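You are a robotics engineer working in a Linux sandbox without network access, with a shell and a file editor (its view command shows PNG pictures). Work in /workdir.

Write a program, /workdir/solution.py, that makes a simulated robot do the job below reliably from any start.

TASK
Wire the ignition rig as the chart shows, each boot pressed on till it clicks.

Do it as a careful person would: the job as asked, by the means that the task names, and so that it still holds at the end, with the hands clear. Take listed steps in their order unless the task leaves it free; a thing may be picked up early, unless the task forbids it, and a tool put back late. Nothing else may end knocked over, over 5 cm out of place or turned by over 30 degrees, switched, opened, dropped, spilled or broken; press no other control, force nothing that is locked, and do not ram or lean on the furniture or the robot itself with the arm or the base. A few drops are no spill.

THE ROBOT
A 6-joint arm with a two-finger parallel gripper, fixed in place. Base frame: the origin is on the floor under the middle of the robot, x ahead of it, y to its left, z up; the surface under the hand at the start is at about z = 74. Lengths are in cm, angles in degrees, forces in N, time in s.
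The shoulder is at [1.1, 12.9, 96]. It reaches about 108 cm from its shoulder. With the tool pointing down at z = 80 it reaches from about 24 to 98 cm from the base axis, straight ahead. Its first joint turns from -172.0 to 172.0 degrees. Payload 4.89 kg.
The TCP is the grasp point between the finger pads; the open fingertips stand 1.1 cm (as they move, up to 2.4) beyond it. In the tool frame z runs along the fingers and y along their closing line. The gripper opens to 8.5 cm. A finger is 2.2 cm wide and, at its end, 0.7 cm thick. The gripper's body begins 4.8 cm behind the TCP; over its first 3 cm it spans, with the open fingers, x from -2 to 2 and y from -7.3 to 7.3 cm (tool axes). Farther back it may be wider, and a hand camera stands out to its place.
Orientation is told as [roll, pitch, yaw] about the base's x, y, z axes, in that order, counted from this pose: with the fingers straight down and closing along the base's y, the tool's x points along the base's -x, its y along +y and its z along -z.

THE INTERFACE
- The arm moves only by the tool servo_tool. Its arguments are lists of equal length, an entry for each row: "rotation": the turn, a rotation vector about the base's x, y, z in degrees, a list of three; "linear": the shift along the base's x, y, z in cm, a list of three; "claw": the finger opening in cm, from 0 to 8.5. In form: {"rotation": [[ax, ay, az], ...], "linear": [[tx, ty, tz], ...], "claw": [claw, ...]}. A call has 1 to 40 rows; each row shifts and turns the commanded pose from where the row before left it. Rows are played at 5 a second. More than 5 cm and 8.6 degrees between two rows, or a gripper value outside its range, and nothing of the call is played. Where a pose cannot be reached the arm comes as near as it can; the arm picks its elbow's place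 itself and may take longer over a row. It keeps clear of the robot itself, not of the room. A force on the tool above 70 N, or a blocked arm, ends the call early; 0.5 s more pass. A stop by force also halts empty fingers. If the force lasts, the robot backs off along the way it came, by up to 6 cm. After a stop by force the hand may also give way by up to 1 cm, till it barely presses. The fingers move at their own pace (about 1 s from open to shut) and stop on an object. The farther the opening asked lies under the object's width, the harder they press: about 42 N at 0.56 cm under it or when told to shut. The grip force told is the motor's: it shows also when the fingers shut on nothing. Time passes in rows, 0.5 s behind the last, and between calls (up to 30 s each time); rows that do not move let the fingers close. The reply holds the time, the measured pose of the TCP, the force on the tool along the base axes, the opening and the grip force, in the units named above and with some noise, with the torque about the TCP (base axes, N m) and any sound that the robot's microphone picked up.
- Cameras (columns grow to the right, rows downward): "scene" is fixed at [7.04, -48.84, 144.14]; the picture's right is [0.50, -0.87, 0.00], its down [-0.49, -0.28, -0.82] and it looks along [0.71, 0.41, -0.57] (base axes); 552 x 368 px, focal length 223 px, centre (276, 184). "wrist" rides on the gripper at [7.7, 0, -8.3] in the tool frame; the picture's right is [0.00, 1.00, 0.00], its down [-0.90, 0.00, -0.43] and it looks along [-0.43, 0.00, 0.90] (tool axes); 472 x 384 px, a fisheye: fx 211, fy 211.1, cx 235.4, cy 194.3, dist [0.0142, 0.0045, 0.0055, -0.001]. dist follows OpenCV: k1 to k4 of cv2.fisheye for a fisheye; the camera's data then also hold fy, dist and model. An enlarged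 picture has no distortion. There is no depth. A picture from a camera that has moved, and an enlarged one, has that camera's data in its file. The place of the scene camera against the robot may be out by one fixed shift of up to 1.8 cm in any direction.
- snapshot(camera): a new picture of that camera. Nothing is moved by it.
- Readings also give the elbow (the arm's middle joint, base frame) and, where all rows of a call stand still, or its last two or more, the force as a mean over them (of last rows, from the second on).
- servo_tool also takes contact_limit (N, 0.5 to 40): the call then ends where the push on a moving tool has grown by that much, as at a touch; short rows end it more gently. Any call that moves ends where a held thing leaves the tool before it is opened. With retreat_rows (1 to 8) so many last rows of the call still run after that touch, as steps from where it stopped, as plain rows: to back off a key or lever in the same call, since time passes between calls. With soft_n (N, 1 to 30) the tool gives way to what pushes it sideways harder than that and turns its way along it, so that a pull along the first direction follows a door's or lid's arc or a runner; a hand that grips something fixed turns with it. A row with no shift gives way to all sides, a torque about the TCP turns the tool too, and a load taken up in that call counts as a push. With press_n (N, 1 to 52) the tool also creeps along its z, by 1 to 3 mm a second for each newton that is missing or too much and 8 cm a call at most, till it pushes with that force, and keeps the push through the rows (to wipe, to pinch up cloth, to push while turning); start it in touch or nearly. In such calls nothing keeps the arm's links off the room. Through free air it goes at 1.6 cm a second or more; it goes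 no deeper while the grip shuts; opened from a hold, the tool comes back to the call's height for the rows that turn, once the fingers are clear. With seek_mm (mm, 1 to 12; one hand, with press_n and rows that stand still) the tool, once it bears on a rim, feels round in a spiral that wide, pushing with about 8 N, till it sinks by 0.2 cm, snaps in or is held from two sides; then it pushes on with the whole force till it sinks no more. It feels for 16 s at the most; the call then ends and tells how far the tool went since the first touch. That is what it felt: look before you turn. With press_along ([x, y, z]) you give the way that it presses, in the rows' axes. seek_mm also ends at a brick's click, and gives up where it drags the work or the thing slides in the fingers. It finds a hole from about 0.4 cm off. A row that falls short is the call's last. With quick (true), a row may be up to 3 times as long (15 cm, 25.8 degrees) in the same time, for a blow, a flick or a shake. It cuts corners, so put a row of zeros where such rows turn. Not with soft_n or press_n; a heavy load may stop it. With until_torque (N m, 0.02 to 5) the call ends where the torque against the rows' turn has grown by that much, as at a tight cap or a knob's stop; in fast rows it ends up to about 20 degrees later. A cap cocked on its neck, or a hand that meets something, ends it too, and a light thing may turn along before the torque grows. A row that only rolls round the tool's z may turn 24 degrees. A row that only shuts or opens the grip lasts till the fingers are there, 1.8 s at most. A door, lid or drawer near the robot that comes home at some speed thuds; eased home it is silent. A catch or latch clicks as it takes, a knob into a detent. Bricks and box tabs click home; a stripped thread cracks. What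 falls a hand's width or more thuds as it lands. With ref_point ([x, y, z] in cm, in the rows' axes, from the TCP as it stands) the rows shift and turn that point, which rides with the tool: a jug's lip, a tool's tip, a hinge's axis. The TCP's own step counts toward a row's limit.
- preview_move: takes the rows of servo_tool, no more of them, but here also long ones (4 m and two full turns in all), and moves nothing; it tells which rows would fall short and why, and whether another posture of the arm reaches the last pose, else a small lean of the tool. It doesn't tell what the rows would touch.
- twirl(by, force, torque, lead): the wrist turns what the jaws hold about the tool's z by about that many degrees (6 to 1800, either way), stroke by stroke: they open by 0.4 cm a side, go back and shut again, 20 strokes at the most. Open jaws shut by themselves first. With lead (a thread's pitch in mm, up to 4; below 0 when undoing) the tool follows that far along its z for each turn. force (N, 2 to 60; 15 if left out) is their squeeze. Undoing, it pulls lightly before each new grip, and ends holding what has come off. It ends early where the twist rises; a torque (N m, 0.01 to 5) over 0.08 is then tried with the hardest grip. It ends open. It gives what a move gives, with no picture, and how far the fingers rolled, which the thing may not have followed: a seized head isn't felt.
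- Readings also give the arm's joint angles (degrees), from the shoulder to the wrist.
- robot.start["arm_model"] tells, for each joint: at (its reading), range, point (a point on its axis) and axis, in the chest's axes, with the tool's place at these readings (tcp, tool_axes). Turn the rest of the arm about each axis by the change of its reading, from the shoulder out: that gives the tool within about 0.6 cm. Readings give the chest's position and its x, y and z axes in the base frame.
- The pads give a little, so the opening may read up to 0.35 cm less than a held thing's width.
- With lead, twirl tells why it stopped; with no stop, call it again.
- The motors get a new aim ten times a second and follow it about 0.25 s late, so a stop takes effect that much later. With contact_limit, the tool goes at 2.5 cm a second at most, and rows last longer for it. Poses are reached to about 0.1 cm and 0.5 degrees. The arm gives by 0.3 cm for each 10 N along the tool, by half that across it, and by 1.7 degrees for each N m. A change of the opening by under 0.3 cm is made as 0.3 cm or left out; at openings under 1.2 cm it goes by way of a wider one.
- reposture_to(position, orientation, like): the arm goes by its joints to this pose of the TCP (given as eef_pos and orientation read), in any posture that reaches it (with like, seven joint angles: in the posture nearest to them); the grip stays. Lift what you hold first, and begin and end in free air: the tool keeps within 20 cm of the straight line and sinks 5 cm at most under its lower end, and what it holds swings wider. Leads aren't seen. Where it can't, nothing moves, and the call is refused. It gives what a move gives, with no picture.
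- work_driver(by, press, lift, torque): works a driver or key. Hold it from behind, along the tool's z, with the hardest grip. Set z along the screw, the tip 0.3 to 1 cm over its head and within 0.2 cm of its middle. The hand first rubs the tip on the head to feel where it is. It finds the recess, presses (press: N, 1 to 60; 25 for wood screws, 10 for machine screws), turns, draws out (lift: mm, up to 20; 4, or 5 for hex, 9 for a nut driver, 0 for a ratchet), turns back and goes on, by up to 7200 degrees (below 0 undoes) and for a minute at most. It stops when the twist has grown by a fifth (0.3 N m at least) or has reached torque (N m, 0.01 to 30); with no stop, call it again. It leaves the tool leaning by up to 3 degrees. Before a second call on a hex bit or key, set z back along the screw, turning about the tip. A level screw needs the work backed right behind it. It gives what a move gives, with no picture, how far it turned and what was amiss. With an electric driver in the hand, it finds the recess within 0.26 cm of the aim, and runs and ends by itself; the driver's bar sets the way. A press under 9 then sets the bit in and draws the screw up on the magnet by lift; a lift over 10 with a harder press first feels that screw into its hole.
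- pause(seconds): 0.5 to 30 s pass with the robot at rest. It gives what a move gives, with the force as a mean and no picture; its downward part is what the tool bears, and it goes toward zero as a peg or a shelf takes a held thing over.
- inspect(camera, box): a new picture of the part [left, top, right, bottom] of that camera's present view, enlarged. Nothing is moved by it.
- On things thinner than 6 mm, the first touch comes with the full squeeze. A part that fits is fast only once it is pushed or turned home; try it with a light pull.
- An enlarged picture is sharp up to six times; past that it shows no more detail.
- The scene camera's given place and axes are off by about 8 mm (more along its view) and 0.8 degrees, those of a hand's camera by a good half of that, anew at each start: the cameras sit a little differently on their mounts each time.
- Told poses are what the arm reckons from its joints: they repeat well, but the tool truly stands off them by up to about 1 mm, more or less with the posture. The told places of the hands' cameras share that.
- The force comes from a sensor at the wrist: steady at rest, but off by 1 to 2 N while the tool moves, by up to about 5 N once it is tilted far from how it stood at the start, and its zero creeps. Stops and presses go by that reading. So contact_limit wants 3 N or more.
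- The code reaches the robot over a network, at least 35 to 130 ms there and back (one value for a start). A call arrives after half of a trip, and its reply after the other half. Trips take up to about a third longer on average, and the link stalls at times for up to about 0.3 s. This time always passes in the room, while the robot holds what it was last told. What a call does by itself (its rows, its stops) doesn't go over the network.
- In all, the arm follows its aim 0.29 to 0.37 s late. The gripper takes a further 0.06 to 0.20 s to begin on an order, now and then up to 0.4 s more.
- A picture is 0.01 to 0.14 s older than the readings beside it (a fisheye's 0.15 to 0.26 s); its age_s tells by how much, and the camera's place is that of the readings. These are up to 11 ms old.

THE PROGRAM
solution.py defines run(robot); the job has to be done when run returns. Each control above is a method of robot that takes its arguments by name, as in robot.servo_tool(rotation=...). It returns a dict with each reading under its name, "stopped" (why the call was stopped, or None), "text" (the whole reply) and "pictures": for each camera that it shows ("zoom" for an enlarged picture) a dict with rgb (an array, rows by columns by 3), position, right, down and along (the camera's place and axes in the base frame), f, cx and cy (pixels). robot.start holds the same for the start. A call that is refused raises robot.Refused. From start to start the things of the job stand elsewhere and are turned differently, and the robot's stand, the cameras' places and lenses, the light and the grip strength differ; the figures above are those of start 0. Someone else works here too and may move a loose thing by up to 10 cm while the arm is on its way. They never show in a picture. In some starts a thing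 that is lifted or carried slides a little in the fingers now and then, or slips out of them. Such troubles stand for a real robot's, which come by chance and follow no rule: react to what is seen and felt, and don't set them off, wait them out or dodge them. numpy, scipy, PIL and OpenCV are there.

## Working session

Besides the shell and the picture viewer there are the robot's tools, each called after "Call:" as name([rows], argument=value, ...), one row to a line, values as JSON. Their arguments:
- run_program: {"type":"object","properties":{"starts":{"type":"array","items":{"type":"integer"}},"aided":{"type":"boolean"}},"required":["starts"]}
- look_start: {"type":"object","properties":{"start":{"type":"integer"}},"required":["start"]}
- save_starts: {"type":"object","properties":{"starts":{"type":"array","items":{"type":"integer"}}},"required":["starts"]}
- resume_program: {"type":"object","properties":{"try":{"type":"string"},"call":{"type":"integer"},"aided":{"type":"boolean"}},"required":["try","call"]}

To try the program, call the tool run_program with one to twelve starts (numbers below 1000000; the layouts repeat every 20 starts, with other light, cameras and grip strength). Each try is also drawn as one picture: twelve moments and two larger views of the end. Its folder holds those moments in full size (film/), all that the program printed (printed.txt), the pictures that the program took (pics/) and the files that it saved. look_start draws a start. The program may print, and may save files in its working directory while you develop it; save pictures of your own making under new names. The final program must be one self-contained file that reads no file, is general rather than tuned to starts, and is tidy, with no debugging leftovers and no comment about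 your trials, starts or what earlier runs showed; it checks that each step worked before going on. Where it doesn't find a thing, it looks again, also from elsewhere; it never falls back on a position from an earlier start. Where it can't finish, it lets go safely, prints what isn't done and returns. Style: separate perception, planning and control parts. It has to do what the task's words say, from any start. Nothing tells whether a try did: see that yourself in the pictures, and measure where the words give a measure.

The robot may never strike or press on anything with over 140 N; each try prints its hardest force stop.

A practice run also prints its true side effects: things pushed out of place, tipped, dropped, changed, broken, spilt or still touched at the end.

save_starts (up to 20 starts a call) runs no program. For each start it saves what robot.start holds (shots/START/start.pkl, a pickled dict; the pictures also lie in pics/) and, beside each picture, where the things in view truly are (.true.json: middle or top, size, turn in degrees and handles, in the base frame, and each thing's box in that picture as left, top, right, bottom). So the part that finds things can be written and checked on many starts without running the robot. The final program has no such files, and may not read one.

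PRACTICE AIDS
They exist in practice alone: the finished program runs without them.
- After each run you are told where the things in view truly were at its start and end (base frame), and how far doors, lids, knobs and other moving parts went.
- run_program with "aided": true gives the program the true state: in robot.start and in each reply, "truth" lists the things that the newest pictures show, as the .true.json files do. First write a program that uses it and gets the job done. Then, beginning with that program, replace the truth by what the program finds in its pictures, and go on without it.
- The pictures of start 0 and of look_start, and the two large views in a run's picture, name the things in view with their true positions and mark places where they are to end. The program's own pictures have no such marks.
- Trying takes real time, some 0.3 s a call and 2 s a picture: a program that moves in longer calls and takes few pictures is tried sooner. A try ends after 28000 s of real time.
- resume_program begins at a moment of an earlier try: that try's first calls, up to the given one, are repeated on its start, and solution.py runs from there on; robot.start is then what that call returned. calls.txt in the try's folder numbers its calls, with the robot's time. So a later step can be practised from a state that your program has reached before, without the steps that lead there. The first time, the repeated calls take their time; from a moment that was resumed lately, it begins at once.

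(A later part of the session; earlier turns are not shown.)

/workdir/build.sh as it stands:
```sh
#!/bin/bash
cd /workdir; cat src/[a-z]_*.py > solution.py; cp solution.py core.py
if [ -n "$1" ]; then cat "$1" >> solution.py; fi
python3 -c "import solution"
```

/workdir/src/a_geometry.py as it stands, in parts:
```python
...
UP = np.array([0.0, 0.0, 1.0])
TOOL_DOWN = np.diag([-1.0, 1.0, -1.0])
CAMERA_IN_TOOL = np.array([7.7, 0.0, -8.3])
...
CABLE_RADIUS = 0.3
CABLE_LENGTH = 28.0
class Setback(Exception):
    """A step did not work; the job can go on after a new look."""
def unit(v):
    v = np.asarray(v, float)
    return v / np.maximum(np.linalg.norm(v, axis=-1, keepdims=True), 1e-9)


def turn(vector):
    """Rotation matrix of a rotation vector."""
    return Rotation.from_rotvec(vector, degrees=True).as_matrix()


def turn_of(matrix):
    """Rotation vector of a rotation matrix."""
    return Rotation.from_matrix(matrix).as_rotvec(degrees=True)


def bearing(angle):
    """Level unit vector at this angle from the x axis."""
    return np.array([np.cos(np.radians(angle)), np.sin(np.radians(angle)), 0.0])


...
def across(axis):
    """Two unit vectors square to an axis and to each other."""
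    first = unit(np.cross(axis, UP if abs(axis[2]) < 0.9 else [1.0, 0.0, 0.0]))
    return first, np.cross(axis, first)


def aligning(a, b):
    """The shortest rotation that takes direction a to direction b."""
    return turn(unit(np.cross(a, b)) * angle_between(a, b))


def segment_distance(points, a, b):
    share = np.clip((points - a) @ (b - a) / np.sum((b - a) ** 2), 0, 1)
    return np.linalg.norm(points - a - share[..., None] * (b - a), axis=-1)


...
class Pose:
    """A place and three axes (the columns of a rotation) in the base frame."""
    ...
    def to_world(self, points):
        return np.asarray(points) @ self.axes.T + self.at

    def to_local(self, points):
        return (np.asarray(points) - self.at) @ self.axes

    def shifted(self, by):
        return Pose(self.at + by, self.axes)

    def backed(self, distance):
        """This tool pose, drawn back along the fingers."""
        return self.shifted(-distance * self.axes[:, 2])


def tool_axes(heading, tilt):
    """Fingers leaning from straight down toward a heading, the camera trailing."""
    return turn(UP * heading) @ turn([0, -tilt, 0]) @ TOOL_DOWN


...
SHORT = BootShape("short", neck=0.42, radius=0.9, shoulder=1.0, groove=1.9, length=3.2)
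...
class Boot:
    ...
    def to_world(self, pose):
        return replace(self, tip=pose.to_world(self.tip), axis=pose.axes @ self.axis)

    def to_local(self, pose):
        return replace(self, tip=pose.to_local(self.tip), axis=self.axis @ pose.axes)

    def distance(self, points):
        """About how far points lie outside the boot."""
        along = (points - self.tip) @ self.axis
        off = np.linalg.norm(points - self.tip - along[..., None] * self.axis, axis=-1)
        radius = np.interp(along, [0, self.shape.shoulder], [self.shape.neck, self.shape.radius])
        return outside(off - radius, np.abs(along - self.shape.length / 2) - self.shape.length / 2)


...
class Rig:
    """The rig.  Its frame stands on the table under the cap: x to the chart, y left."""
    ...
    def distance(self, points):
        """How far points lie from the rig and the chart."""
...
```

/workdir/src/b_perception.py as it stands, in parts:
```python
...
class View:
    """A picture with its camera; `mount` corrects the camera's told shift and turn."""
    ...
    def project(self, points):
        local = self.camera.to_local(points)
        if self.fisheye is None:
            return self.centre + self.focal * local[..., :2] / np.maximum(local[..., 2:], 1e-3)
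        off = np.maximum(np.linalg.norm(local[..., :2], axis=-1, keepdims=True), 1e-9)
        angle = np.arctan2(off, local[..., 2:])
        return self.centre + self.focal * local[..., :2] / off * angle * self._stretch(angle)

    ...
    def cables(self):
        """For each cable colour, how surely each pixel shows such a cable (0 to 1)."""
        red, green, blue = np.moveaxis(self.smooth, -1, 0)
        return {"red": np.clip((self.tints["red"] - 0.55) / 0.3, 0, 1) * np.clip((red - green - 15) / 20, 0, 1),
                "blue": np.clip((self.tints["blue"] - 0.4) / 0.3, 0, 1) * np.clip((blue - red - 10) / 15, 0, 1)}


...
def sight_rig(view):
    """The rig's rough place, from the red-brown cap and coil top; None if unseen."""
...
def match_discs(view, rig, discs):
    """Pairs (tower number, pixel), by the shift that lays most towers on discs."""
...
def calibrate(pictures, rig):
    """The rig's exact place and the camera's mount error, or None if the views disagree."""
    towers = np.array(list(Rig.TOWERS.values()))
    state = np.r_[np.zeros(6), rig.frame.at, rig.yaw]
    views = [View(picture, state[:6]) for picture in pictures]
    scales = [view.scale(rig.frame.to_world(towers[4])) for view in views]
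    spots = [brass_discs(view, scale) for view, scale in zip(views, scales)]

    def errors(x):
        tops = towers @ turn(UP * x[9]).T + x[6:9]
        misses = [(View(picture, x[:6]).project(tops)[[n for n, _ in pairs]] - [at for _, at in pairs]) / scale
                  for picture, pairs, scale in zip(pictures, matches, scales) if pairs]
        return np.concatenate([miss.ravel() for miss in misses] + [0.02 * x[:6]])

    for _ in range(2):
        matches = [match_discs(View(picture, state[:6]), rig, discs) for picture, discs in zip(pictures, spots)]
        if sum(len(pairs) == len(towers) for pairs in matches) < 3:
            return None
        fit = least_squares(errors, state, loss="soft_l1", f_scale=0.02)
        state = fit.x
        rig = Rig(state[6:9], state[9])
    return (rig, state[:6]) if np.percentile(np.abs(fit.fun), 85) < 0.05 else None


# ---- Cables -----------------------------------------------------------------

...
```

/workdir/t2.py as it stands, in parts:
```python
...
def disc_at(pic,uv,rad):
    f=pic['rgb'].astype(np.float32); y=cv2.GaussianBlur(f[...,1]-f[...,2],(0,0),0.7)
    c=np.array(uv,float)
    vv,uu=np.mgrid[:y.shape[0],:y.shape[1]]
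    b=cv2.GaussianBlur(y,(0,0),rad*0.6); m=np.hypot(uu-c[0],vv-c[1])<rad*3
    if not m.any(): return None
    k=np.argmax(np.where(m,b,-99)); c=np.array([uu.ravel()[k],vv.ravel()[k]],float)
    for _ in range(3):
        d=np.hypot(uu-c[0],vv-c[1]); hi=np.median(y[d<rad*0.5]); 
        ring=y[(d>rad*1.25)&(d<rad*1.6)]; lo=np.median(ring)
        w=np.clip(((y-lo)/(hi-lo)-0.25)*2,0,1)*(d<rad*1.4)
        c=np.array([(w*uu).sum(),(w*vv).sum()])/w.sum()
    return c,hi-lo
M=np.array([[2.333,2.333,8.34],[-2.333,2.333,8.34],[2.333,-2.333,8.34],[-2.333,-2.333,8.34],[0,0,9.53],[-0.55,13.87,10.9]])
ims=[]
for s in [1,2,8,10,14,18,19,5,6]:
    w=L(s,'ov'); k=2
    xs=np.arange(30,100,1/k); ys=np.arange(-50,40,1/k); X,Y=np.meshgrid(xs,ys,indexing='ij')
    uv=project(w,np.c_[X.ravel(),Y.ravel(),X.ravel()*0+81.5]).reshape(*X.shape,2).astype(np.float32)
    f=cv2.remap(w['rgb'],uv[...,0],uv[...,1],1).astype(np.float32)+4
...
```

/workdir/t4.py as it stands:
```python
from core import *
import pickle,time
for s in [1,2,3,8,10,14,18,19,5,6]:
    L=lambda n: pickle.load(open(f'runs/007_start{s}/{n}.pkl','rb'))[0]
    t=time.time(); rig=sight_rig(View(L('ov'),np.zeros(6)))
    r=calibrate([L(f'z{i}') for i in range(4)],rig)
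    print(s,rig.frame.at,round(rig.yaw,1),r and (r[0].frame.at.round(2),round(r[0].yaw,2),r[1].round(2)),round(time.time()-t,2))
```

```bash
cd /workdir; python3 - <<'EOF'
s=open('src/b_perception.py').read()
old=s[s.index("    for _ in range(2):\n        matches"):s.index("# ---- Cables")]
new='''    for _ in range(3):
        matches = [match_discs(View(picture, state[:6]), rig, discs) for picture, discs in zip(pictures, spots)]
        if sum(map(bool, matches)) < 3:
            return None
        fit = least_squares(errors, state, loss="soft_l1", f_scale=0.02)
        state = fit.x
        rig = Rig(state[6:9], state[9])
    whole = sum(len(pairs) == len(towers) for pairs in matches)
    return (rig, state[:6]) if whole >= 3 and np.percentile(np.abs(fit.fun), 85) < 0.05 else None


'''
s=s.replace(old,new)
open('src/b_perception.py','w').write(s)
EOF
cat > src/c_planning.py <<'EOF'


# =============================================================================
# Planning
# =============================================================================

TRAVEL_HEIGHT = 29.5
PAD_HALF_WIDTH = 1.1


class Arm:
    """Kinematics of the six-joint arm, elbow up, from the robot's own description."""

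    def __init__(self, start):
        model = start["arm_model"]
        chest = Pose(np.array(start["chest position"]), np.array(start["chest axes"]).T)
        points, axes = chest.to_world(model["point"]), unit(model["axis"]) @ chest.axes.T
        side = axes[1]
        self.base = points[0]
        self.upper = np.linalg.norm(np.cross(points[3] - points[1], side))
        self.fore = np.linalg.norm(np.cross(points[4] - points[3], side))
        self.offset = (points[5] - self.base) @ side
        self.link = abs((points[6] - points[5]) @ axes[5])
        self.hand = (chest.to_world(model["tcp"]) - points[5]) @ axes[6]
        self.limits = np.delete(model["range"], 2, axis=0) + [[3, -3], [3, -3], [12, -6], [5, -5], [5, -5], [5, -5]]
        self.limits[4] = [15, 165]

    def solve(self, poses):
        """Joint angles (NaN where out of reach), and spheres around the links."""
        at, axes = np.array([pose.at for pose in poses]), np.array([pose.axes for pose in poses])
        tool_x, tool_z = axes[..., 0], axes[..., 2]
        wrist = at - self.hand * tool_z
        x, y, _ = (wrist - self.base).T
        with np.errstate(invalid="ignore"):
            pan = np.arctan2(y, x) - np.arcsin(self.offset / np.hypot(x, y))
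            out = np.column_stack([np.cos(pan), np.sin(pan), 0 * pan])
            side = np.cross(UP, out)
            link = unit(np.cross(tool_z, side))
            knuckle = wrist - self.link * link
            reach, rise = np.sum((knuckle - self.base) * out, axis=1), knuckle[:, 2] - self.base[2]
            bend = np.arccos((reach ** 2 + rise ** 2 - self.upper ** 2 - self.fore ** 2) / (2 * self.upper * self.fore))
            lean = np.arctan2(reach, rise) - np.arctan2(self.fore * np.sin(bend), self.upper + self.fore * np.cos(bend))
            pitch = lean + bend + np.arctan2(link[:, 2], np.sum(link * out, axis=1))
            swing = np.arccos(np.sum(tool_z * side, axis=1))
            roll = np.arctan2(np.sum(tool_x * np.cross(link, tool_z), axis=1), -np.sum(tool_x * link, axis=1))
        joints = np.degrees(np.column_stack([pan, lean, bend, pitch, swing, roll]))
        joints[~np.all((joints > self.limits[:, 0]) & (joints < self.limits[:, 1]), axis=1)] = np.nan
        elbow = self.base + self.upper * (out * np.sin(lean)[:, None] + UP * np.cos(lean)[:, None])
        forearm = knuckle - self.offset * side
        centres = [wrist - 1.5 * tool_z, wrist + 4 * tool_z, (wrist + knuckle) / 2, knuckle - 1.5 * link,
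                   (knuckle + forearm) / 2, forearm, 0.8 * forearm + 0.2 * elbow, 0.6 * forearm + 0.4 * elbow]
        return joints, np.concatenate([np.stack(centres, axis=1), np.full((len(at), len(centres), 1), 6.0)], axis=2)

    def reaches(self, pose):
        return np.isfinite(self.solve([pose])[0]).all()


def fingertip_reach(opening):
    """How far the fingertips stand beyond the TCP."""
    return np.sqrt(5.715 ** 2 - (opening / 2 - 0.49) ** 2) - 3.29


def hand_spheres(opening):
    """Spheres (x, y, z, radius) in the tool frame that fill the gripper and its camera."""
    half, tip = opening / 2, fingertip_reach(opening)
    finger = [(x, half + 0.38, tip - back, 0.38) for x in (-0.72, 0, 0.72) for back in (0.38, 1.1, 1.8, 2.6, 3.4)]
    finger += [(x, half + y, tip, 0.0) for x in (-PAD_HALF_WIDTH, PAD_HALF_WIDTH) for y in (0, 0.75)]
    finger += [(0, half + 0.75, tip - 1.5, 0.6), (0, half + 0.9, tip - 2.6, 0.8)]
    finger += [(x, y, z, 1.0) for x in (-0.5, 0.5) for y, z in (
        (half + 1.0, tip - 4.0), (half + 2.4, tip - 5.0), (half / 2 + 4.2, tip - 7.0), (5.7, -7.0), (4.5, -8.0))]
    finger += [(x, y, z, 0.8) for x in (-1.2, 1.2) for y, z in ((half + 0.8, tip - 5.6), (half / 2 + 1.1, -5.2))]
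    finger += [(0, 2.2, -8.0, 2.3)]
    body = [(0, 0, -11.3, 4.0), (0, 0, -14.5, 4.1), (0, 0, -17.5, 4.4),
            (8.3, 0, -9.6, 2.3), (6.0, 0, -11.3, 0.9), (4.6, 0, -12.2, 0.9)]
    return np.vstack([finger, np.array(finger) * [1, -1, 1, 1], body])


def boot_spheres(boot):
    shape = boot.shape
    along = np.linspace(shape.shoulder, shape.length - 0.6 * shape.radius, 4)
    return np.column_stack([boot.tip + along[:, None] * boot.axis, np.full(4, shape.radius)])


@dataclass(frozen=True, eq=False)
class Scene:
    """What the hand has to keep clear of.  Cables give way, all else is hard."""
    arm: Arm
    rig: Rig
    boots: tuple = ()
    cables: np.ndarray = None

    def without(self, boot):
        """The scene less this boot and the first of its cable."""
        own = segment_distance(self.cables, boot.mouth, boot.tip - 3.5 * boot.axis) < 0.9
        return replace(self, boots=tuple(b for b in self.boots if b is not boot), cables=self.cables[~own])

    def room(self, spheres):
        """Gap between each sphere and the hard things."""
        centres = spheres[..., :3]
        gaps = [centres[..., 2] - self.rig.table + 0.15, self.rig.distance(centres)]
        return np.min(gaps + [boot.distance(centres) for boot in self.boots], axis=0) - spheres[..., 3]

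    def rate(self, poses, opening, load=None):
        """For each tool pose: the least gap (-inf if out of reach), and how far cables are pushed."""
        joints, links = self.arm.solve(poses)
        fine = np.isfinite(joints).all(axis=1)
        gaps, pushes = np.full(len(poses), -np.inf), np.zeros(len(poses))
        local = hand_spheres(opening) if load is None else np.vstack([hand_spheres(opening), boot_spheres(load)])
        for n in np.flatnonzero(fine):
            spheres = np.vstack([np.column_stack([poses[n].to_world(local[:, :3]), local[:, 3]]), links[n]])
            gaps[n] = self.room(spheres).min()
            near = self.cables[np.linalg.norm(self.cables - poses[n].backed(6).at, axis=1) < 16]
            if len(near):
                apart = np.linalg.norm(near[:, None] - spheres[:, :3], axis=-1) - spheres[:, 3]
                pushes[n] = np.clip(CABLE_RADIUS + 0.3 - apart.min(axis=1), 0, 1.5).sum() * 0.3
        return gaps, pushes


def heading_of(axes):
    """The heading of a tool, taken from its closing line."""
    return np.degrees(np.arctan2(-axes[0, 1], axes[1, 1]))


def between(start, goal, long_way=False, step=2.5):
    """Poses on a straight line to the goal, turning about the upright one way or the other."""
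    first, last = heading_of(start.axes), heading_of(goal.axes)
    sweep = (last - first + 180) % 360 - 180
    if long_way:
        sweep -= np.copysign(360, sweep)
    lean = turn(-UP * first) @ start.axes
    change = turn_of(turn(-UP * last) @ goal.axes @ lean.T)
    count = int(max(np.linalg.norm(goal.at - start.at) / step, np.hypot(sweep, np.linalg.norm(change)) / 7.5)) + 1
    return [Pose(start.at + share * (goal.at - start.at), turn(UP * (first + share * sweep)) @ turn(share * change) @ lean)
            for share in np.arange(1, count + 1) / count]


def raised(arm, pose, height):
    """The pose lifted to a height, and drawn in or pushed out as far as the arm needs."""
    lifted = pose.shifted(UP * max(0.0, height - pose.at[2]))
    inward = unit((arm.base - pose.at) * [1, 1, 0])
    options = (lifted.shifted(inward * shift) for shift in (0, 3, 6, -3, 10, -6, 15, 20))
    return next((option for option in options if arm.reaches(option)), lifted)


def routes(scene, start, goal, height, opening, load=None):
    """Clear ways up to a height above the table, across and down, each with its push on cables."""
    up, over = (raised(scene.arm, pose, scene.rig.table + height) for pose in (start, goal))
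    inward = unit((scene.arm.base - (up.at + over.at) / 2) * [1, 1, 0])
    floor = min(0.25, scene.rate([start, goal], opening, load)[0].clip(-0.5).min() - 0.1)
    for detour in (0, 8, -8, 16):
        for long_way in (False, True):
            level = between(up, over, long_way)
            level = [pose.shifted(inward * detour * np.sin(np.pi * (n + 1) / len(level))) for n, pose in enumerate(level)]
            poses = between(start, up) + level + between(over, goal)
            joints = scene.arm.solve(poses)[0]
            if np.isfinite(joints).all() and np.abs(np.diff(joints, axis=0)).max() < 40:
                gaps, pushes = scene.rate(poses, opening, load)
                if gaps.min() > floor:
                    yield poses, pushes.sum()


def look_pose(point, heading, slant, distance, ahead=12.0):
    """Tool pose whose camera sees a point from `slant` off the vertical, clear of the fingers."""
    axes = tool_axes(heading, slant - ahead)
    sight = np.sin(np.radians(slant)) * bearing(heading) - np.cos(np.radians(slant)) * UP
    return Pose(point - distance * sight - axes @ CAMERA_IN_TOOL, axes)


def in_sight(scene, eye, points):
    """The share of the points that the rig and the chart do not hide from an eye."""
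    lines = points[:, None] + unit(eye - points)[:, None] * np.arange(1.5, 22, 0.5)[:, None]
    return np.mean(scene.rig.distance(lines).min(axis=1) > 0.1)


def look_poses(scene, point, slant, distance, headings, count):
    """Up to `count` free poses that see a point from well apart; early headings are preferred."""
    probes = point + np.array([[0, 0, 0], [0, 0, 1.5], [1.5, 0, 0], [-1.5, 0, 0], [0, 1.5, 0], [0, -1.5, 0]])
    options = []
    for rank, heading in enumerate(headings):
        heading += scene.rig.yaw
        pose = look_pose(point, heading, slant, distance)
        shortfall = scene.rig.table + TRAVEL_HEIGHT - pose.at[2]
        pose = look_pose(point, heading, slant, distance + max(0.0, shortfall) / np.cos(np.radians(slant)))
        if scene.rate([pose], 3.0)[0][0] > 1.5:
            options.append((1 - in_sight(scene, pose.to_world(CAMERA_IN_TOOL), probes) + 0.02 * rank, heading, pose))
    chosen = []
    for _, heading, pose in sorted(options, key=lambda option: option[0]):
        if len(chosen) < count and all(abs((heading - other + 180) % 360 - 180) >= 35 for other, _ in chosen):
            chosen.append((heading, pose))
    return [pose for _, pose in sorted(chosen, key=lambda option: option[0])]


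@dataclass(frozen=True, eq=False)
class Grip:
    """A way to take hold of something: the tool's pose and the opening to come in with."""
    pose: Pose
    opening: float
    cost: float


def grip_pose(boot, facing, slant, depth):
    """Tool pose that holds a boot at `slant` to the fingers, with the camera on the side `facing`.

    The boot's axis passes `depth` inside the pads' trailing corner, and its
    mouth stands a little beyond their leading corner.
    """
    sine, cosine = np.sin(np.radians(slant)), np.cos(np.radians(slant))
    tool_x, tool_z = sine * boot.axis + cosine * facing, cosine * boot.axis - sine * facing
    proud = 0.4 if boot.shape is SHORT else 0.8
    corner = boot.mouth - (2 * PAD_HALF_WIDTH * sine + proud) * boot.axis - depth * facing
    at = corner + PAD_HALF_WIDTH * tool_x - fingertip_reach(2 * boot.shape.radius) * tool_z
    return Pose(at, np.column_stack([tool_x, np.cross(tool_z, tool_x), tool_z]))


def boot_grips(scene, boot):
    """Grips on a boot from which it can be pressed on, the best first."""
    scene = scene.without(boot)
    width = 2 * boot.shape.radius
    upright = abs(boot.axis[2]) > 0.6
    first, second = across(boot.axis)
    top = -np.sign(second[2]) * -second if not upright else second
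    options = []
    for roll in (range(0, 360, 15) if upright else (0, -15, 15)):
        facing = turn(boot.axis * roll) @ top
        for slant in (25, 30, 35, 42):
            for depth in ((1.0,) if upright else (0.72, 0.5)):
                cost = 0.03 * (slant - 25) + (0 if upright else 0.02 * abs(roll) + 3 * (0.72 - depth))
                options.append((grip_pose(boot, facing, slant, depth), cost))
    poses, costs = [pose for pose, _ in options], np.array([cost for _, cost in options])
    grips = []
    for spare in (1.5, 0.8):
        rated = [scene.rate([pose.backed(back) for pose in poses], opening)
                 for back, opening in ((0, width), (0, width + spare), (2, width + spare), (5, width + spare))]
        gaps, pushes = np.min([r[0] for r in rated], axis=0), np.sum([r[1] for r in rated], axis=0)
        total = costs + pushes + 0.5 * (1.5 - spare) + np.clip(0.6 - gaps, 0, 1)
        grips += [Grip(poses[n], width + spare, total[n]) for n in np.flatnonzero(gaps > 0.2)]
    return sorted(grips, key=lambda grip: grip.cost)


def seat_pose(held, terminal, heading):
    """Tool pose at which the boot in the hand sits home on a terminal."""
    level = tool_axes(heading, 0)
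    axes = aligning(level @ held.axis, -UP) @ level
    return Pose(terminal.seat - axes @ held.mouth, axes)


def seat_options(scene, held, terminal):
    """Clear poses for pressing the held boot onto a terminal, each with a cost."""
    poses = [seat_pose(held, terminal, scene.rig.yaw + heading) for heading in range(-180, 180, 10)]
    width = 2 * held.shape.radius
    rated = [scene.rate([pose.shifted(UP * lift).backed(back) for pose in poses], opening)
             for lift, back, opening in ((0, 0, width + 0.9), (terminal.depth + 1, 0, width), (0, 4, width + 0.9))]
    gaps, pushes = np.min([r[0] for r in rated], axis=0), np.sum([r[1] for r in rated], axis=0)
    return [(poses[n], pushes[n] + 2 * np.clip(0.7 - gaps[n], 0, 1)) for n in np.flatnonzero(gaps > 0.15)]


def arch(a, b):
    """Points on the bow that a lead makes between two upright boots' tips."""
    share = np.linspace(0, 1, 90)[:, None]
    for lift in np.arange(20.0, 4.0, -0.5):
        points = ((1 - share) ** 3 * a + 3 * (1 - share) ** 2 * share * (a + lift * UP)
                  + 3 * (1 - share) * share ** 2 * (b + lift * UP) + share ** 3 * b)
        if np.linalg.norm(np.diff(points, axis=0), axis=1).sum() < CABLE_LENGTH:
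            break
    return points
EOF
cat > src/d_control.py <<'EOF'


# =============================================================================
# Control
# =============================================================================

class Hand:
    """Moves the tool, works the fingers and takes pictures."""

    MAX_ROWS = 40

    def __init__(self, robot):
        self.robot = robot
        self.mount = np.zeros(6)
        self._read(robot.start)
        self.claw = min(8.5, self.opening)
        self.lens = robot.start["pictures"]["wrist"]
        told = View(self.lens, self.mount).camera
        self.camera_in_tool = Pose(self.pose.to_local(told.at), self.pose.axes.T @ told.axes)

    def _read(self, reply):
        axes = Rotation.from_euler("xyz", reply["orientation"], degrees=True).as_matrix() @ TOOL_DOWN
        self.pose = Pose(np.array(reply["eef_pos"], float), axes)
        self.force = np.array(reply["force"], float)
        self.opening = reply["opening"]
        self.stopped = reply.get("stopped")
        self.heard = str(reply.get("heard", ""))

    def rows(self, shifts, turns=None, **options):
        """Play rows with the grip as it is; True if they all ran."""
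        turns = np.zeros((len(shifts), 3)) if turns is None else turns
        for first in range(0, len(shifts), self.MAX_ROWS):
            part = slice(first, first + self.MAX_ROWS)
            self._read(self.robot.servo_tool(rotation=np.asarray(turns[part], float).tolist(),
                                             linear=np.asarray(shifts[part], float).tolist(),
                                             claw=[self.claw] * len(shifts[part]), **options))
            if self.stopped:
                return False
        return True

    def rest(self, seconds=0.5):
        self._read(self.robot.pause(seconds=seconds))

    def follow(self, poses, guard=None):
        """Go through the poses; a push of `guard` ends the move with a Setback."""
        chain = [self.pose] + list(poses) + [poses[-1]]
        shifts = [b.at - a.at for a, b in zip(chain, chain[1:])]
        turns = [turn_of(b.axes @ a.axes.T) for a, b in zip(chain, chain[1:])]
        done = self.rows(shifts, turns, **({"contact_limit": guard} if guard else {}))
        if not done or np.linalg.norm(self.pose.at - poses[-1].at) > 1.0:
            raise Setback(f"the hand did not get where it was sent ({self.stopped or 'it fell short'})")

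    def move(self, goal, step=2.5, guard=None):
        self.follow(between(self.pose, goal, step=step), guard)

    def settle(self, goal):
        """Take out what the last move fell short by."""
        for _ in range(2):
            miss = np.linalg.norm(goal.at - self.pose.at), np.linalg.norm(turn_of(goal.axes @ self.pose.axes.T))
            if miss[0] > 0.05 or miss[1] > 0.4:
                self.move(goal, step=1.0)

    def set_opening(self, claw):
        self.claw = float(claw)
        self.rows(np.zeros((3, 3)))

    def overview(self):
        self.rest()
        return View(self.robot.snapshot(camera="wrist")["pictures"]["wrist"], self.mount)

    def close_up(self, point, radius, rest=True):
        """An enlarged picture of what lies within a radius of a point."""
        if rest:
            self.rest()
        axes = self.pose.axes @ self.camera_in_tool.axes
        now = View({**self.lens, "position": self.pose.to_world(self.camera_in_tool.at),
                    "right": axes[:, 0], "down": axes[:, 1], "along": axes[:, 2]}, self.mount)
        size = np.array(now.rgb.shape[1::-1])
        half = np.clip(now.focal[0] * np.arctan2(radius, np.linalg.norm(point - now.camera.at)), 39, 130)
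        middle = np.clip(now.project(point), half, size - half)
        box = [int(value) for value in np.r_[middle - half, middle + half]]
        return View(self.robot.inspect(camera="wrist", box=box)["pictures"]["zoom"], self.mount)
EOF
cat > dev_metro.py <<'EOF'

import pickle
def run(robot):
    hand=Hand(robot); arm=Arm(robot.start)
    hand.move(Pose(hand.pose.at*[1,1,0]+UP*114,hand.pose.axes),step=4); hand.move(Pose(np.array([62.,-8,114]),TOOL_DOWN),step=4)
    rig=sight_rig(hand.overview()); scene=Scene(arm,rig,(),np.zeros((0,3)))
    out=[]
    def visit(tag,P,h,s,d,rads):
        pose=look_pose(P,h,s,d)
        if scene.rate([pose],8.5)[0][0]<1: return
        for poses,_ in routes(scene,hand.pose,pose,20,8.5):
            hand.follow(poses); break
        else: return
        q=arm.solve([hand.pose])[0][0]
        for r in rads: out.append((tag,hand.close_up(P,r).picture))
        out.append(('q',q,robot.pause(seconds=0.5)['joint angles']))
    P=rig.frame.to_world([0,6.5,9])
    for h,s,d in [(0,10,24),(0,10,40),(0,40,30),(80,40,27),(-80,40,36),(120,20,28),(-120,25,26),(40,-15,30)]: visit('rig',P,h,s,d,[11,15])
    for k in (0,3):
        P=rig.terminals[f'plug {k+1}'].top
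        for h,s,d in [(0,0,22),(30,55,24),(-60,55,24),(90,50,24)]: visit(f'plug{k}',P,h,s,d,[3])
    t=robot.start['truth']; t=t if isinstance(t,list) else t['things']
    P=np.mean([b['centre'] for b in t if 'boot' in b['name'] and b['centre'][1]<rig.frame.at[1]-12 and b['centre'][0]<rig.frame.at[0]+6],axis=0)
    for h,s,d in [(0,0,20),(0,45,22),(-90,45,22),(90,45,22)]: visit('boots',P,h,s,d,[4])
    pickle.dump((out,t),open('metro.pkl','wb'))
EOF
./build.sh dev_metro.py; python3 t4.py
```

```text
1 [65.5 -9.  74. ] -6.8 None 0.13
2 [65.  -4.5 74. ] -6.7 (array([66.61, -3.44, 73.96]), np.float64(0.62), array([ 0.33,  0.17,  0.72, -0.3 , -0.13, -0.23])) 0.12
3 [ 58.  -22.5  74. ] 1.5 None 0.11
8 [70.5 -3.5 74. ] -6.8 (array([71.71, -3.53, 73.98]), np.float64(0.95), array([ 0.16, -0.28,  0.59,  0.07,  0.02, -0.87])) 0.11
10 [61. -4. 74.] -2.9 (array([61.72, -3.44, 74.04]), np.float64(0.35), array([ 0.13, -0.12,  0.07, -0.53, -0.34, -0.73])) 0.1
14 [ 61.5 -17.5  74. ] -2.9 None 0.1
18 [57.5 -8.5 74. ] 3.0 None 0.09
19 [61. -9. 74.] -2.9 (array([61.58, -8.48, 74.  ]), np.float64(0.52), array([ 0.44, -0.38,  0.5 , -0.57, -0.56, -0.09])) 0.09
5 [ 57. -17.  74.] 1.5 (array([ 56.63, -18.52,  74.04]), np.float64(0.02), array([-0.36,  0.13, -0.  ,  0.08, -0.26, -0.22])) 0.11
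6 [70.5 -8.5 74. ] -8.8 None 0.11
```

Call:
run_program(starts=[0,2], aided=true)

```text
start 0: the program ran to its end; ended at 146 s after 100 calls; force stops 0; side effects: none; picture: runs/008_start0/film.png
truly, at the start (base frame, cm): blue coil lead middle [50.3, 14.7, 74.4]; short tower boot middle [45.5, 6.9, 74.9], turned -97.0 degrees; short tower boot middle [49.7, 5.6, 74.9], turned -126.0 degrees; red plug lead middle [68.1, 24.2, 74.4]; short tower boot middle [69.0, 15.0, 74.9], turned -66.0 degrees; long plug boot middle [73.0, 16.8, 74.8], turned -72.0 degrees; red plug lead middle [80.5, 24.9, 74.4]; short tower boot middle [79.3, 15.6, 74.9], turned -78.0 degrees; long plug boot middle [83.6, 16.6, 74.8], turned -84.0 degrees; red plug lead middle [64.8, -45.2, 74.4]; short tower boot middle [66.2, -36.1, 74.9], turned -107.0 degrees; long plug boot middle [70.1, -38.2, 74.8], turned -61.0 degrees; red plug lead middle [88.7, -32.7, 74.4]; long plug boot middle [90.6, -24.1, 74.8], turned -36.0 degrees
truly, at the end (base frame, cm): blue coil lead middle [50.3, 14.7, 74.4]; short tower boot middle [45.5, 6.9, 74.9], turned -97.0 degrees; short tower boot middle [49.7, 5.6, 74.9], turned -126.0 degrees; long plug boot middle [73.0, 16.8, 74.8], turned -72.0 degrees; red plug lead middle [64.8, -45.2, 74.4]; short tower boot middle [66.2, -36.1, 74.9], turned -107.0 degrees; long plug boot middle [70.1, -38.2, 74.8], turned -61.0 degrees; red plug lead middle [88.7, -32.7, 74.4]; short tower boot middle [86.1, -23.8, 74.9], turned -83.0 degrees; long plug boot middle [90.6, -24.1, 74.8], turned -36.0 degrees

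start 2: the program ran to its end; ended at 116 s after 84 calls; force stops 0; side effects: none; picture: runs/008_start2/film.png
truly, at the start (base frame, cm): blue coil lead middle [56.3, 23.2, 74.4]; short tower boot middle [50.5, 16.2, 74.9], turned -105.0 degrees; short tower boot middle [54.5, 14.3, 74.9], turned -135.0 degrees; red plug lead middle [72.8, 37.1, 74.8]; short tower boot middle [68.5, 29.4, 75.1], turned 175.0 degrees; long plug boot middle [72.4, 28.8, 74.8], turned -177.0 degrees; red plug lead middle [79.9, 30.8, 74.4]; short tower boot middle [80.0, 21.6, 74.9], turned -84.0 degrees; long plug boot middle [83.7, 22.7, 74.8], turned -81.0 degrees; red plug lead middle [54.1, -23.3, 74.4]; short tower boot middle [53.2, -14.1, 74.9], turned -93.0 degrees; long plug boot middle [57.5, -15.1, 74.8], turned -47.0 degrees; red plug lead middle [78.7, -29.8, 74.4]; short tower boot middle [73.1, -22.4, 74.9], turned -62.0 degrees; long plug boot middle [77.3, -21.0, 74.8], turned -15.0 degrees
truly, at the end (base frame, cm): blue coil lead middle [56.3, 23.2, 74.4]; short tower boot middle [50.5, 16.2, 74.9], turned -105.0 degrees; short tower boot middle [54.5, 14.3, 74.9], turned -135.0 degrees; red plug lead middle [72.8, 37.1, 74.8]; short tower boot middle [68.5, 29.4, 75.1], turned 175.0 degrees; long plug boot middle [72.4, 28.8, 74.8], turned -177.0 degrees; red plug lead middle [79.9, 30.8, 74.4]; short tower boot middle [80.0, 21.6, 74.9], turned -84.0 degrees; long plug boot middle [83.7, 22.7, 74.8], turned -81.0 degrees; red plug lead middle [54.1, -23.3, 74.4]; short tower boot middle [53.2, -14.1, 74.9], turned -93.0 degrees; long plug boot middle [57.5, -15.1, 74.8], turned -47.0 degrees; red plug lead middle [78.7, -29.8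, 74.4]; short tower boot middle [73.1, -22.4, 74.9], turned -62.0 degrees; long plug boot middle [77.3, -21.0, 74.8], turned -15.0 degrees
  return _methods._mean(a, axis=axis, dtype=dtype,
  ret = ret.dtype.type(ret / rcount)
```

```bash
cd /workdir && ls && wc -l src/*.py && cat build.sh && cat src/a_geometry.py
```

```text
ba0.py
ba1.py
build.sh
core.py
dev_metro.py
e0.npy
lib0.py
mont.py
ortho.py
pics
runs
shots
solution.py
src
start0
t1.py
t2.py
t3.py
t4.py
v
  211 src/a_geometry.py
  395 src/b_perception.py
  265 src/c_planning.py
   82 src/d_control.py
  953 total
#!/bin/bash
cd /workdir; cat src/[a-z]_*.py > solution.py; cp solution.py core.py
if [ -n "$1" ]; then cat "$1" >> solution.py; fi
python3 -c "import solution"
"""Wire the ignition rig as its chart shows, pressing each boot on till it clicks.

A lead is picked up by one boot with a slanted hand, turned upright and pressed
on.  It keeps its U shape, so its other boot then hangs beside the first; that
one is found, taken and pressed on in turn.

Lengths are in cm, angles in degrees, forces in N.
"""
from dataclasses import dataclass, replace
from functools import cached_property
from itertools import combinations

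import cv2
import numpy as np
from scipy.optimize import least_squares, linear_sum_assignment
from scipy.spatial import cKDTree
from scipy.spatial.transform import Rotation

# =============================================================================
# Geometry and the shapes of the parts
# =============================================================================

UP = np.array([0.0, 0.0, 1.0])
TOOL_DOWN = np.diag([-1.0, 1.0, -1.0])
CAMERA_IN_TOOL = np.array([7.7, 0.0, -8.3])
TABLE_GUESS = 74.0
CABLE_RADIUS = 0.3
CABLE_LENGTH = 28.0


class Setback(Exception):
    """A step did not work; the job can go on after a new look."""


def unit(v):
    v = np.asarray(v, float)
    return v / np.maximum(np.linalg.norm(v, axis=-1, keepdims=True), 1e-9)


def turn(vector):
    """Rotation matrix of a rotation vector."""
    return Rotation.from_rotvec(vector, degrees=True).as_matrix()


def turn_of(matrix):
    """Rotation vector of a rotation matrix."""
    return Rotation.from_matrix(matrix).as_rotvec(degrees=True)


def bearing(angle):
    """Level unit vector at this angle from the x axis."""
    return np.array([np.cos(np.radians(angle)), np.sin(np.radians(angle)), 0.0])


def angle_between(a, b):
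    return np.degrees(np.arccos(np.clip(np.sum(unit(a) * unit(b), axis=-1), -1, 1)))


def across(axis):
    """Two unit vectors square to an axis and to each other."""
    first = unit(np.cross(axis, UP if abs(axis[2]) < 0.9 else [1.0, 0.0, 0.0]))
    return first, np.cross(axis, first)


def aligning(a, b):
    """The shortest rotation that takes direction a to direction b."""
    return turn(unit(np.cross(a, b)) * angle_between(a, b))


def segment_distance(points, a, b):
    share = np.clip((points - a) @ (b - a) / np.sum((b - a) ** 2), 0, 1)
    return np.linalg.norm(points - a - share[..., None] * (b - a), axis=-1)


@dataclass(frozen=True, eq=False)
class Pose:
    """A place and three axes (the columns of a rotation) in the base frame."""
    at: np.ndarray
    axes: np.ndarray

    def to_world(self, points):
        return np.asarray(points) @ self.axes.T + self.at

    def to_local(self, points):
        return (np.asarray(points) - self.at) @ self.axes

    def shifted(self, by):
        return Pose(self.at + by, self.axes)

    def backed(self, distance):
        """This tool pose, drawn back along the fingers."""
        return self.shifted(-distance * self.axes[:, 2])


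def tool_axes(heading, tilt):
    """Fingers leaning from straight down toward a heading, the camera trailing."""
    return turn(UP * heading) @ turn([0, -tilt, 0]) @ TOOL_DOWN


@dataclass(frozen=True)
class BootShape:
    """A cone from the cable to the shoulder, then a grooved tube to the mouth."""
    name: str
    neck: float
    radius: float
    shoulder: float
    groove: float
    length: float


SHORT = BootShape("short", neck=0.42, radius=0.9, shoulder=1.0, groove=1.9, length=3.2)
LONG = BootShape("long", neck=0.42, radius=0.8, shoulder=1.0, groove=2.0, length=4.2)


@dataclass(frozen=True, eq=False)
class Boot:
    """The cable enters at `tip`; `axis` points from there to the mouth."""
    shape: BootShape
    colour: str
    tip: np.ndarray
    axis: np.ndarray
    support: float = 0.0

    @property
    def mouth(self):
        return self.tip + self.axis * self.shape.length

    @property
    def middle(self):
        return self.tip + self.axis * self.shape.length / 2

    def to_world(self, pose):
        return replace(self, tip=pose.to_world(self.tip), axis=pose.axes @ self.axis)

    def to_local(self, pose):
        return replace(self, tip=pose.to_local(self.tip), axis=self.axis @ pose.axes)

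    def distance(self, points):
        """About how far points lie outside the boot."""
        along = (points - self.tip) @ self.axis
        off = np.linalg.norm(points - self.tip - along[..., None] * self.axis, axis=-1)
        radius = np.interp(along, [0, self.shape.shoulder], [self.shape.neck, self.shape.radius])
        return outside(off - radius, np.abs(along - self.shape.length / 2) - self.shape.length / 2)


def outside(*excess):
    """Signed distance from a box or cylinder, given the excess over each extent."""
    excess = np.stack(excess, axis=-1)
    return np.linalg.norm(np.maximum(excess, 0), axis=-1) + np.minimum(excess.max(axis=-1), 0)


@dataclass(frozen=True, eq=False)
class Terminal:
    """An upright post that takes a boot; `depth` is how far a boot goes on."""
    name: str
    shape: BootShape
    top: np.ndarray
    depth: float

    @property
    def seat(self):
        return self.top - UP * self.depth

    def seated_boot(self, colour):
        return Boot(self.shape, colour, self.seat + UP * self.shape.length, -UP)


class Rig:
    """The rig.  Its frame stands on the table under the cap: x to the chart, y left."""

    TOWERS = {"rear left tower": (2.333, 2.333, 8.34), "rear right tower": (2.333, -2.333, 8.34),
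              "front left tower": (-2.333, 2.333, 8.34), "front right tower": (-2.333, -2.333, 8.34),
              "centre tower": (0.0, 0.0, 9.54), "coil": (-0.7, 13.85, 10.9)}
    PLUGS = {f"plug {n + 1}": (11.85, 14.75 - 7.5 * n, 9.0) for n in range(4)}
    PLATE = ((-7.0, -14.5, 0.0), (16.5, 21.5, 0.85))
    HEAD = ((7.7, -12.0, 0.0), (15.4, 19.0, 4.2))
    BOLTS = ([(x, y, 1.35) for x in (-5.8, 6.6) for y in (-13.2, 20.2)]
             + [(x, y, 4.75) for x in (9.0, 14.5) for y in (-11.2, -4.0, 3.5, 11.0, 18.2)])
    CAP_RADIUS, CAP_TOP, COIL_RADIUS, COIL_TOP = 4.5, 6.6, 2.6, 9.2
    CHART_FOOT, CHART_LEAN, CHART_SIZE = (25.7, 3.6, 0.0), 30.0, (41.5, 30.5)

    def __init__(self, origin, yaw):
        self.yaw = yaw
        self.frame = Pose(np.asarray(origin, float), turn(UP * yaw))
        self.table = self.frame.at[2]
        self.terminals = {name: Terminal(name, SHORT, self.frame.to_world(top), 1.4)
                          for name, top in self.TOWERS.items()}
        self.terminals.update({name: Terminal(name, LONG, self.frame.to_world(top), 3.0)
                               for name, top in self.PLUGS.items()})
        self.posts = np.array(
            [(0, 0, self.CAP_TOP, self.CAP_RADIUS), (-0.7, 13.85, self.COIL_TOP, self.COIL_RADIUS)]
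            + [(x, y, z, 0.65) for x, y, z in self.TOWERS.values()]
            + [(x, y, z - 1.45, 0.9) for x, y, z in self.TOWERS.values()]
            + [(x, y, z, 0.55) for x, y, z in self.PLUGS.values()]
            + [(x, y, z - 3.1, 0.95) for x, y, z in self.PLUGS.values()]
            + [(x, y, z, 0.6) for x, y, z in self.BOLTS])
        right, up = np.array([0.0, -1.0, 0.0]), turn([0, self.CHART_LEAN, 0]) @ UP
        self.chart = Pose(self.frame.to_world(self.CHART_FOOT),
                          self.frame.axes @ np.column_stack([right, up, np.cross(right, up)]))

    def distance(self, points):
        """How far points lie from the rig and the chart."""
        local = self.frame.to_local(points)
        gaps = [outside(*np.moveaxis(np.maximum(low - local, local - high), -1, 0))
                for low, high in (self.PLATE, self.HEAD)]
        off = np.linalg.norm(local[..., None, :2] - self.posts[:, :2], axis=-1) - self.posts[:, 3]
        gaps.append(outside(off, local[..., None, 2] - self.posts[:, 2]).min(axis=-1))
        x, y, z = np.moveaxis(self.chart.to_local(points), -1, 0)
        width, height = self.CHART_SIZE
        gaps.append(outside(np.abs(x) - width / 2 - 1, y - height - 1, z - 1, -z - 14))
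        return np.min(gaps, axis=0)
```

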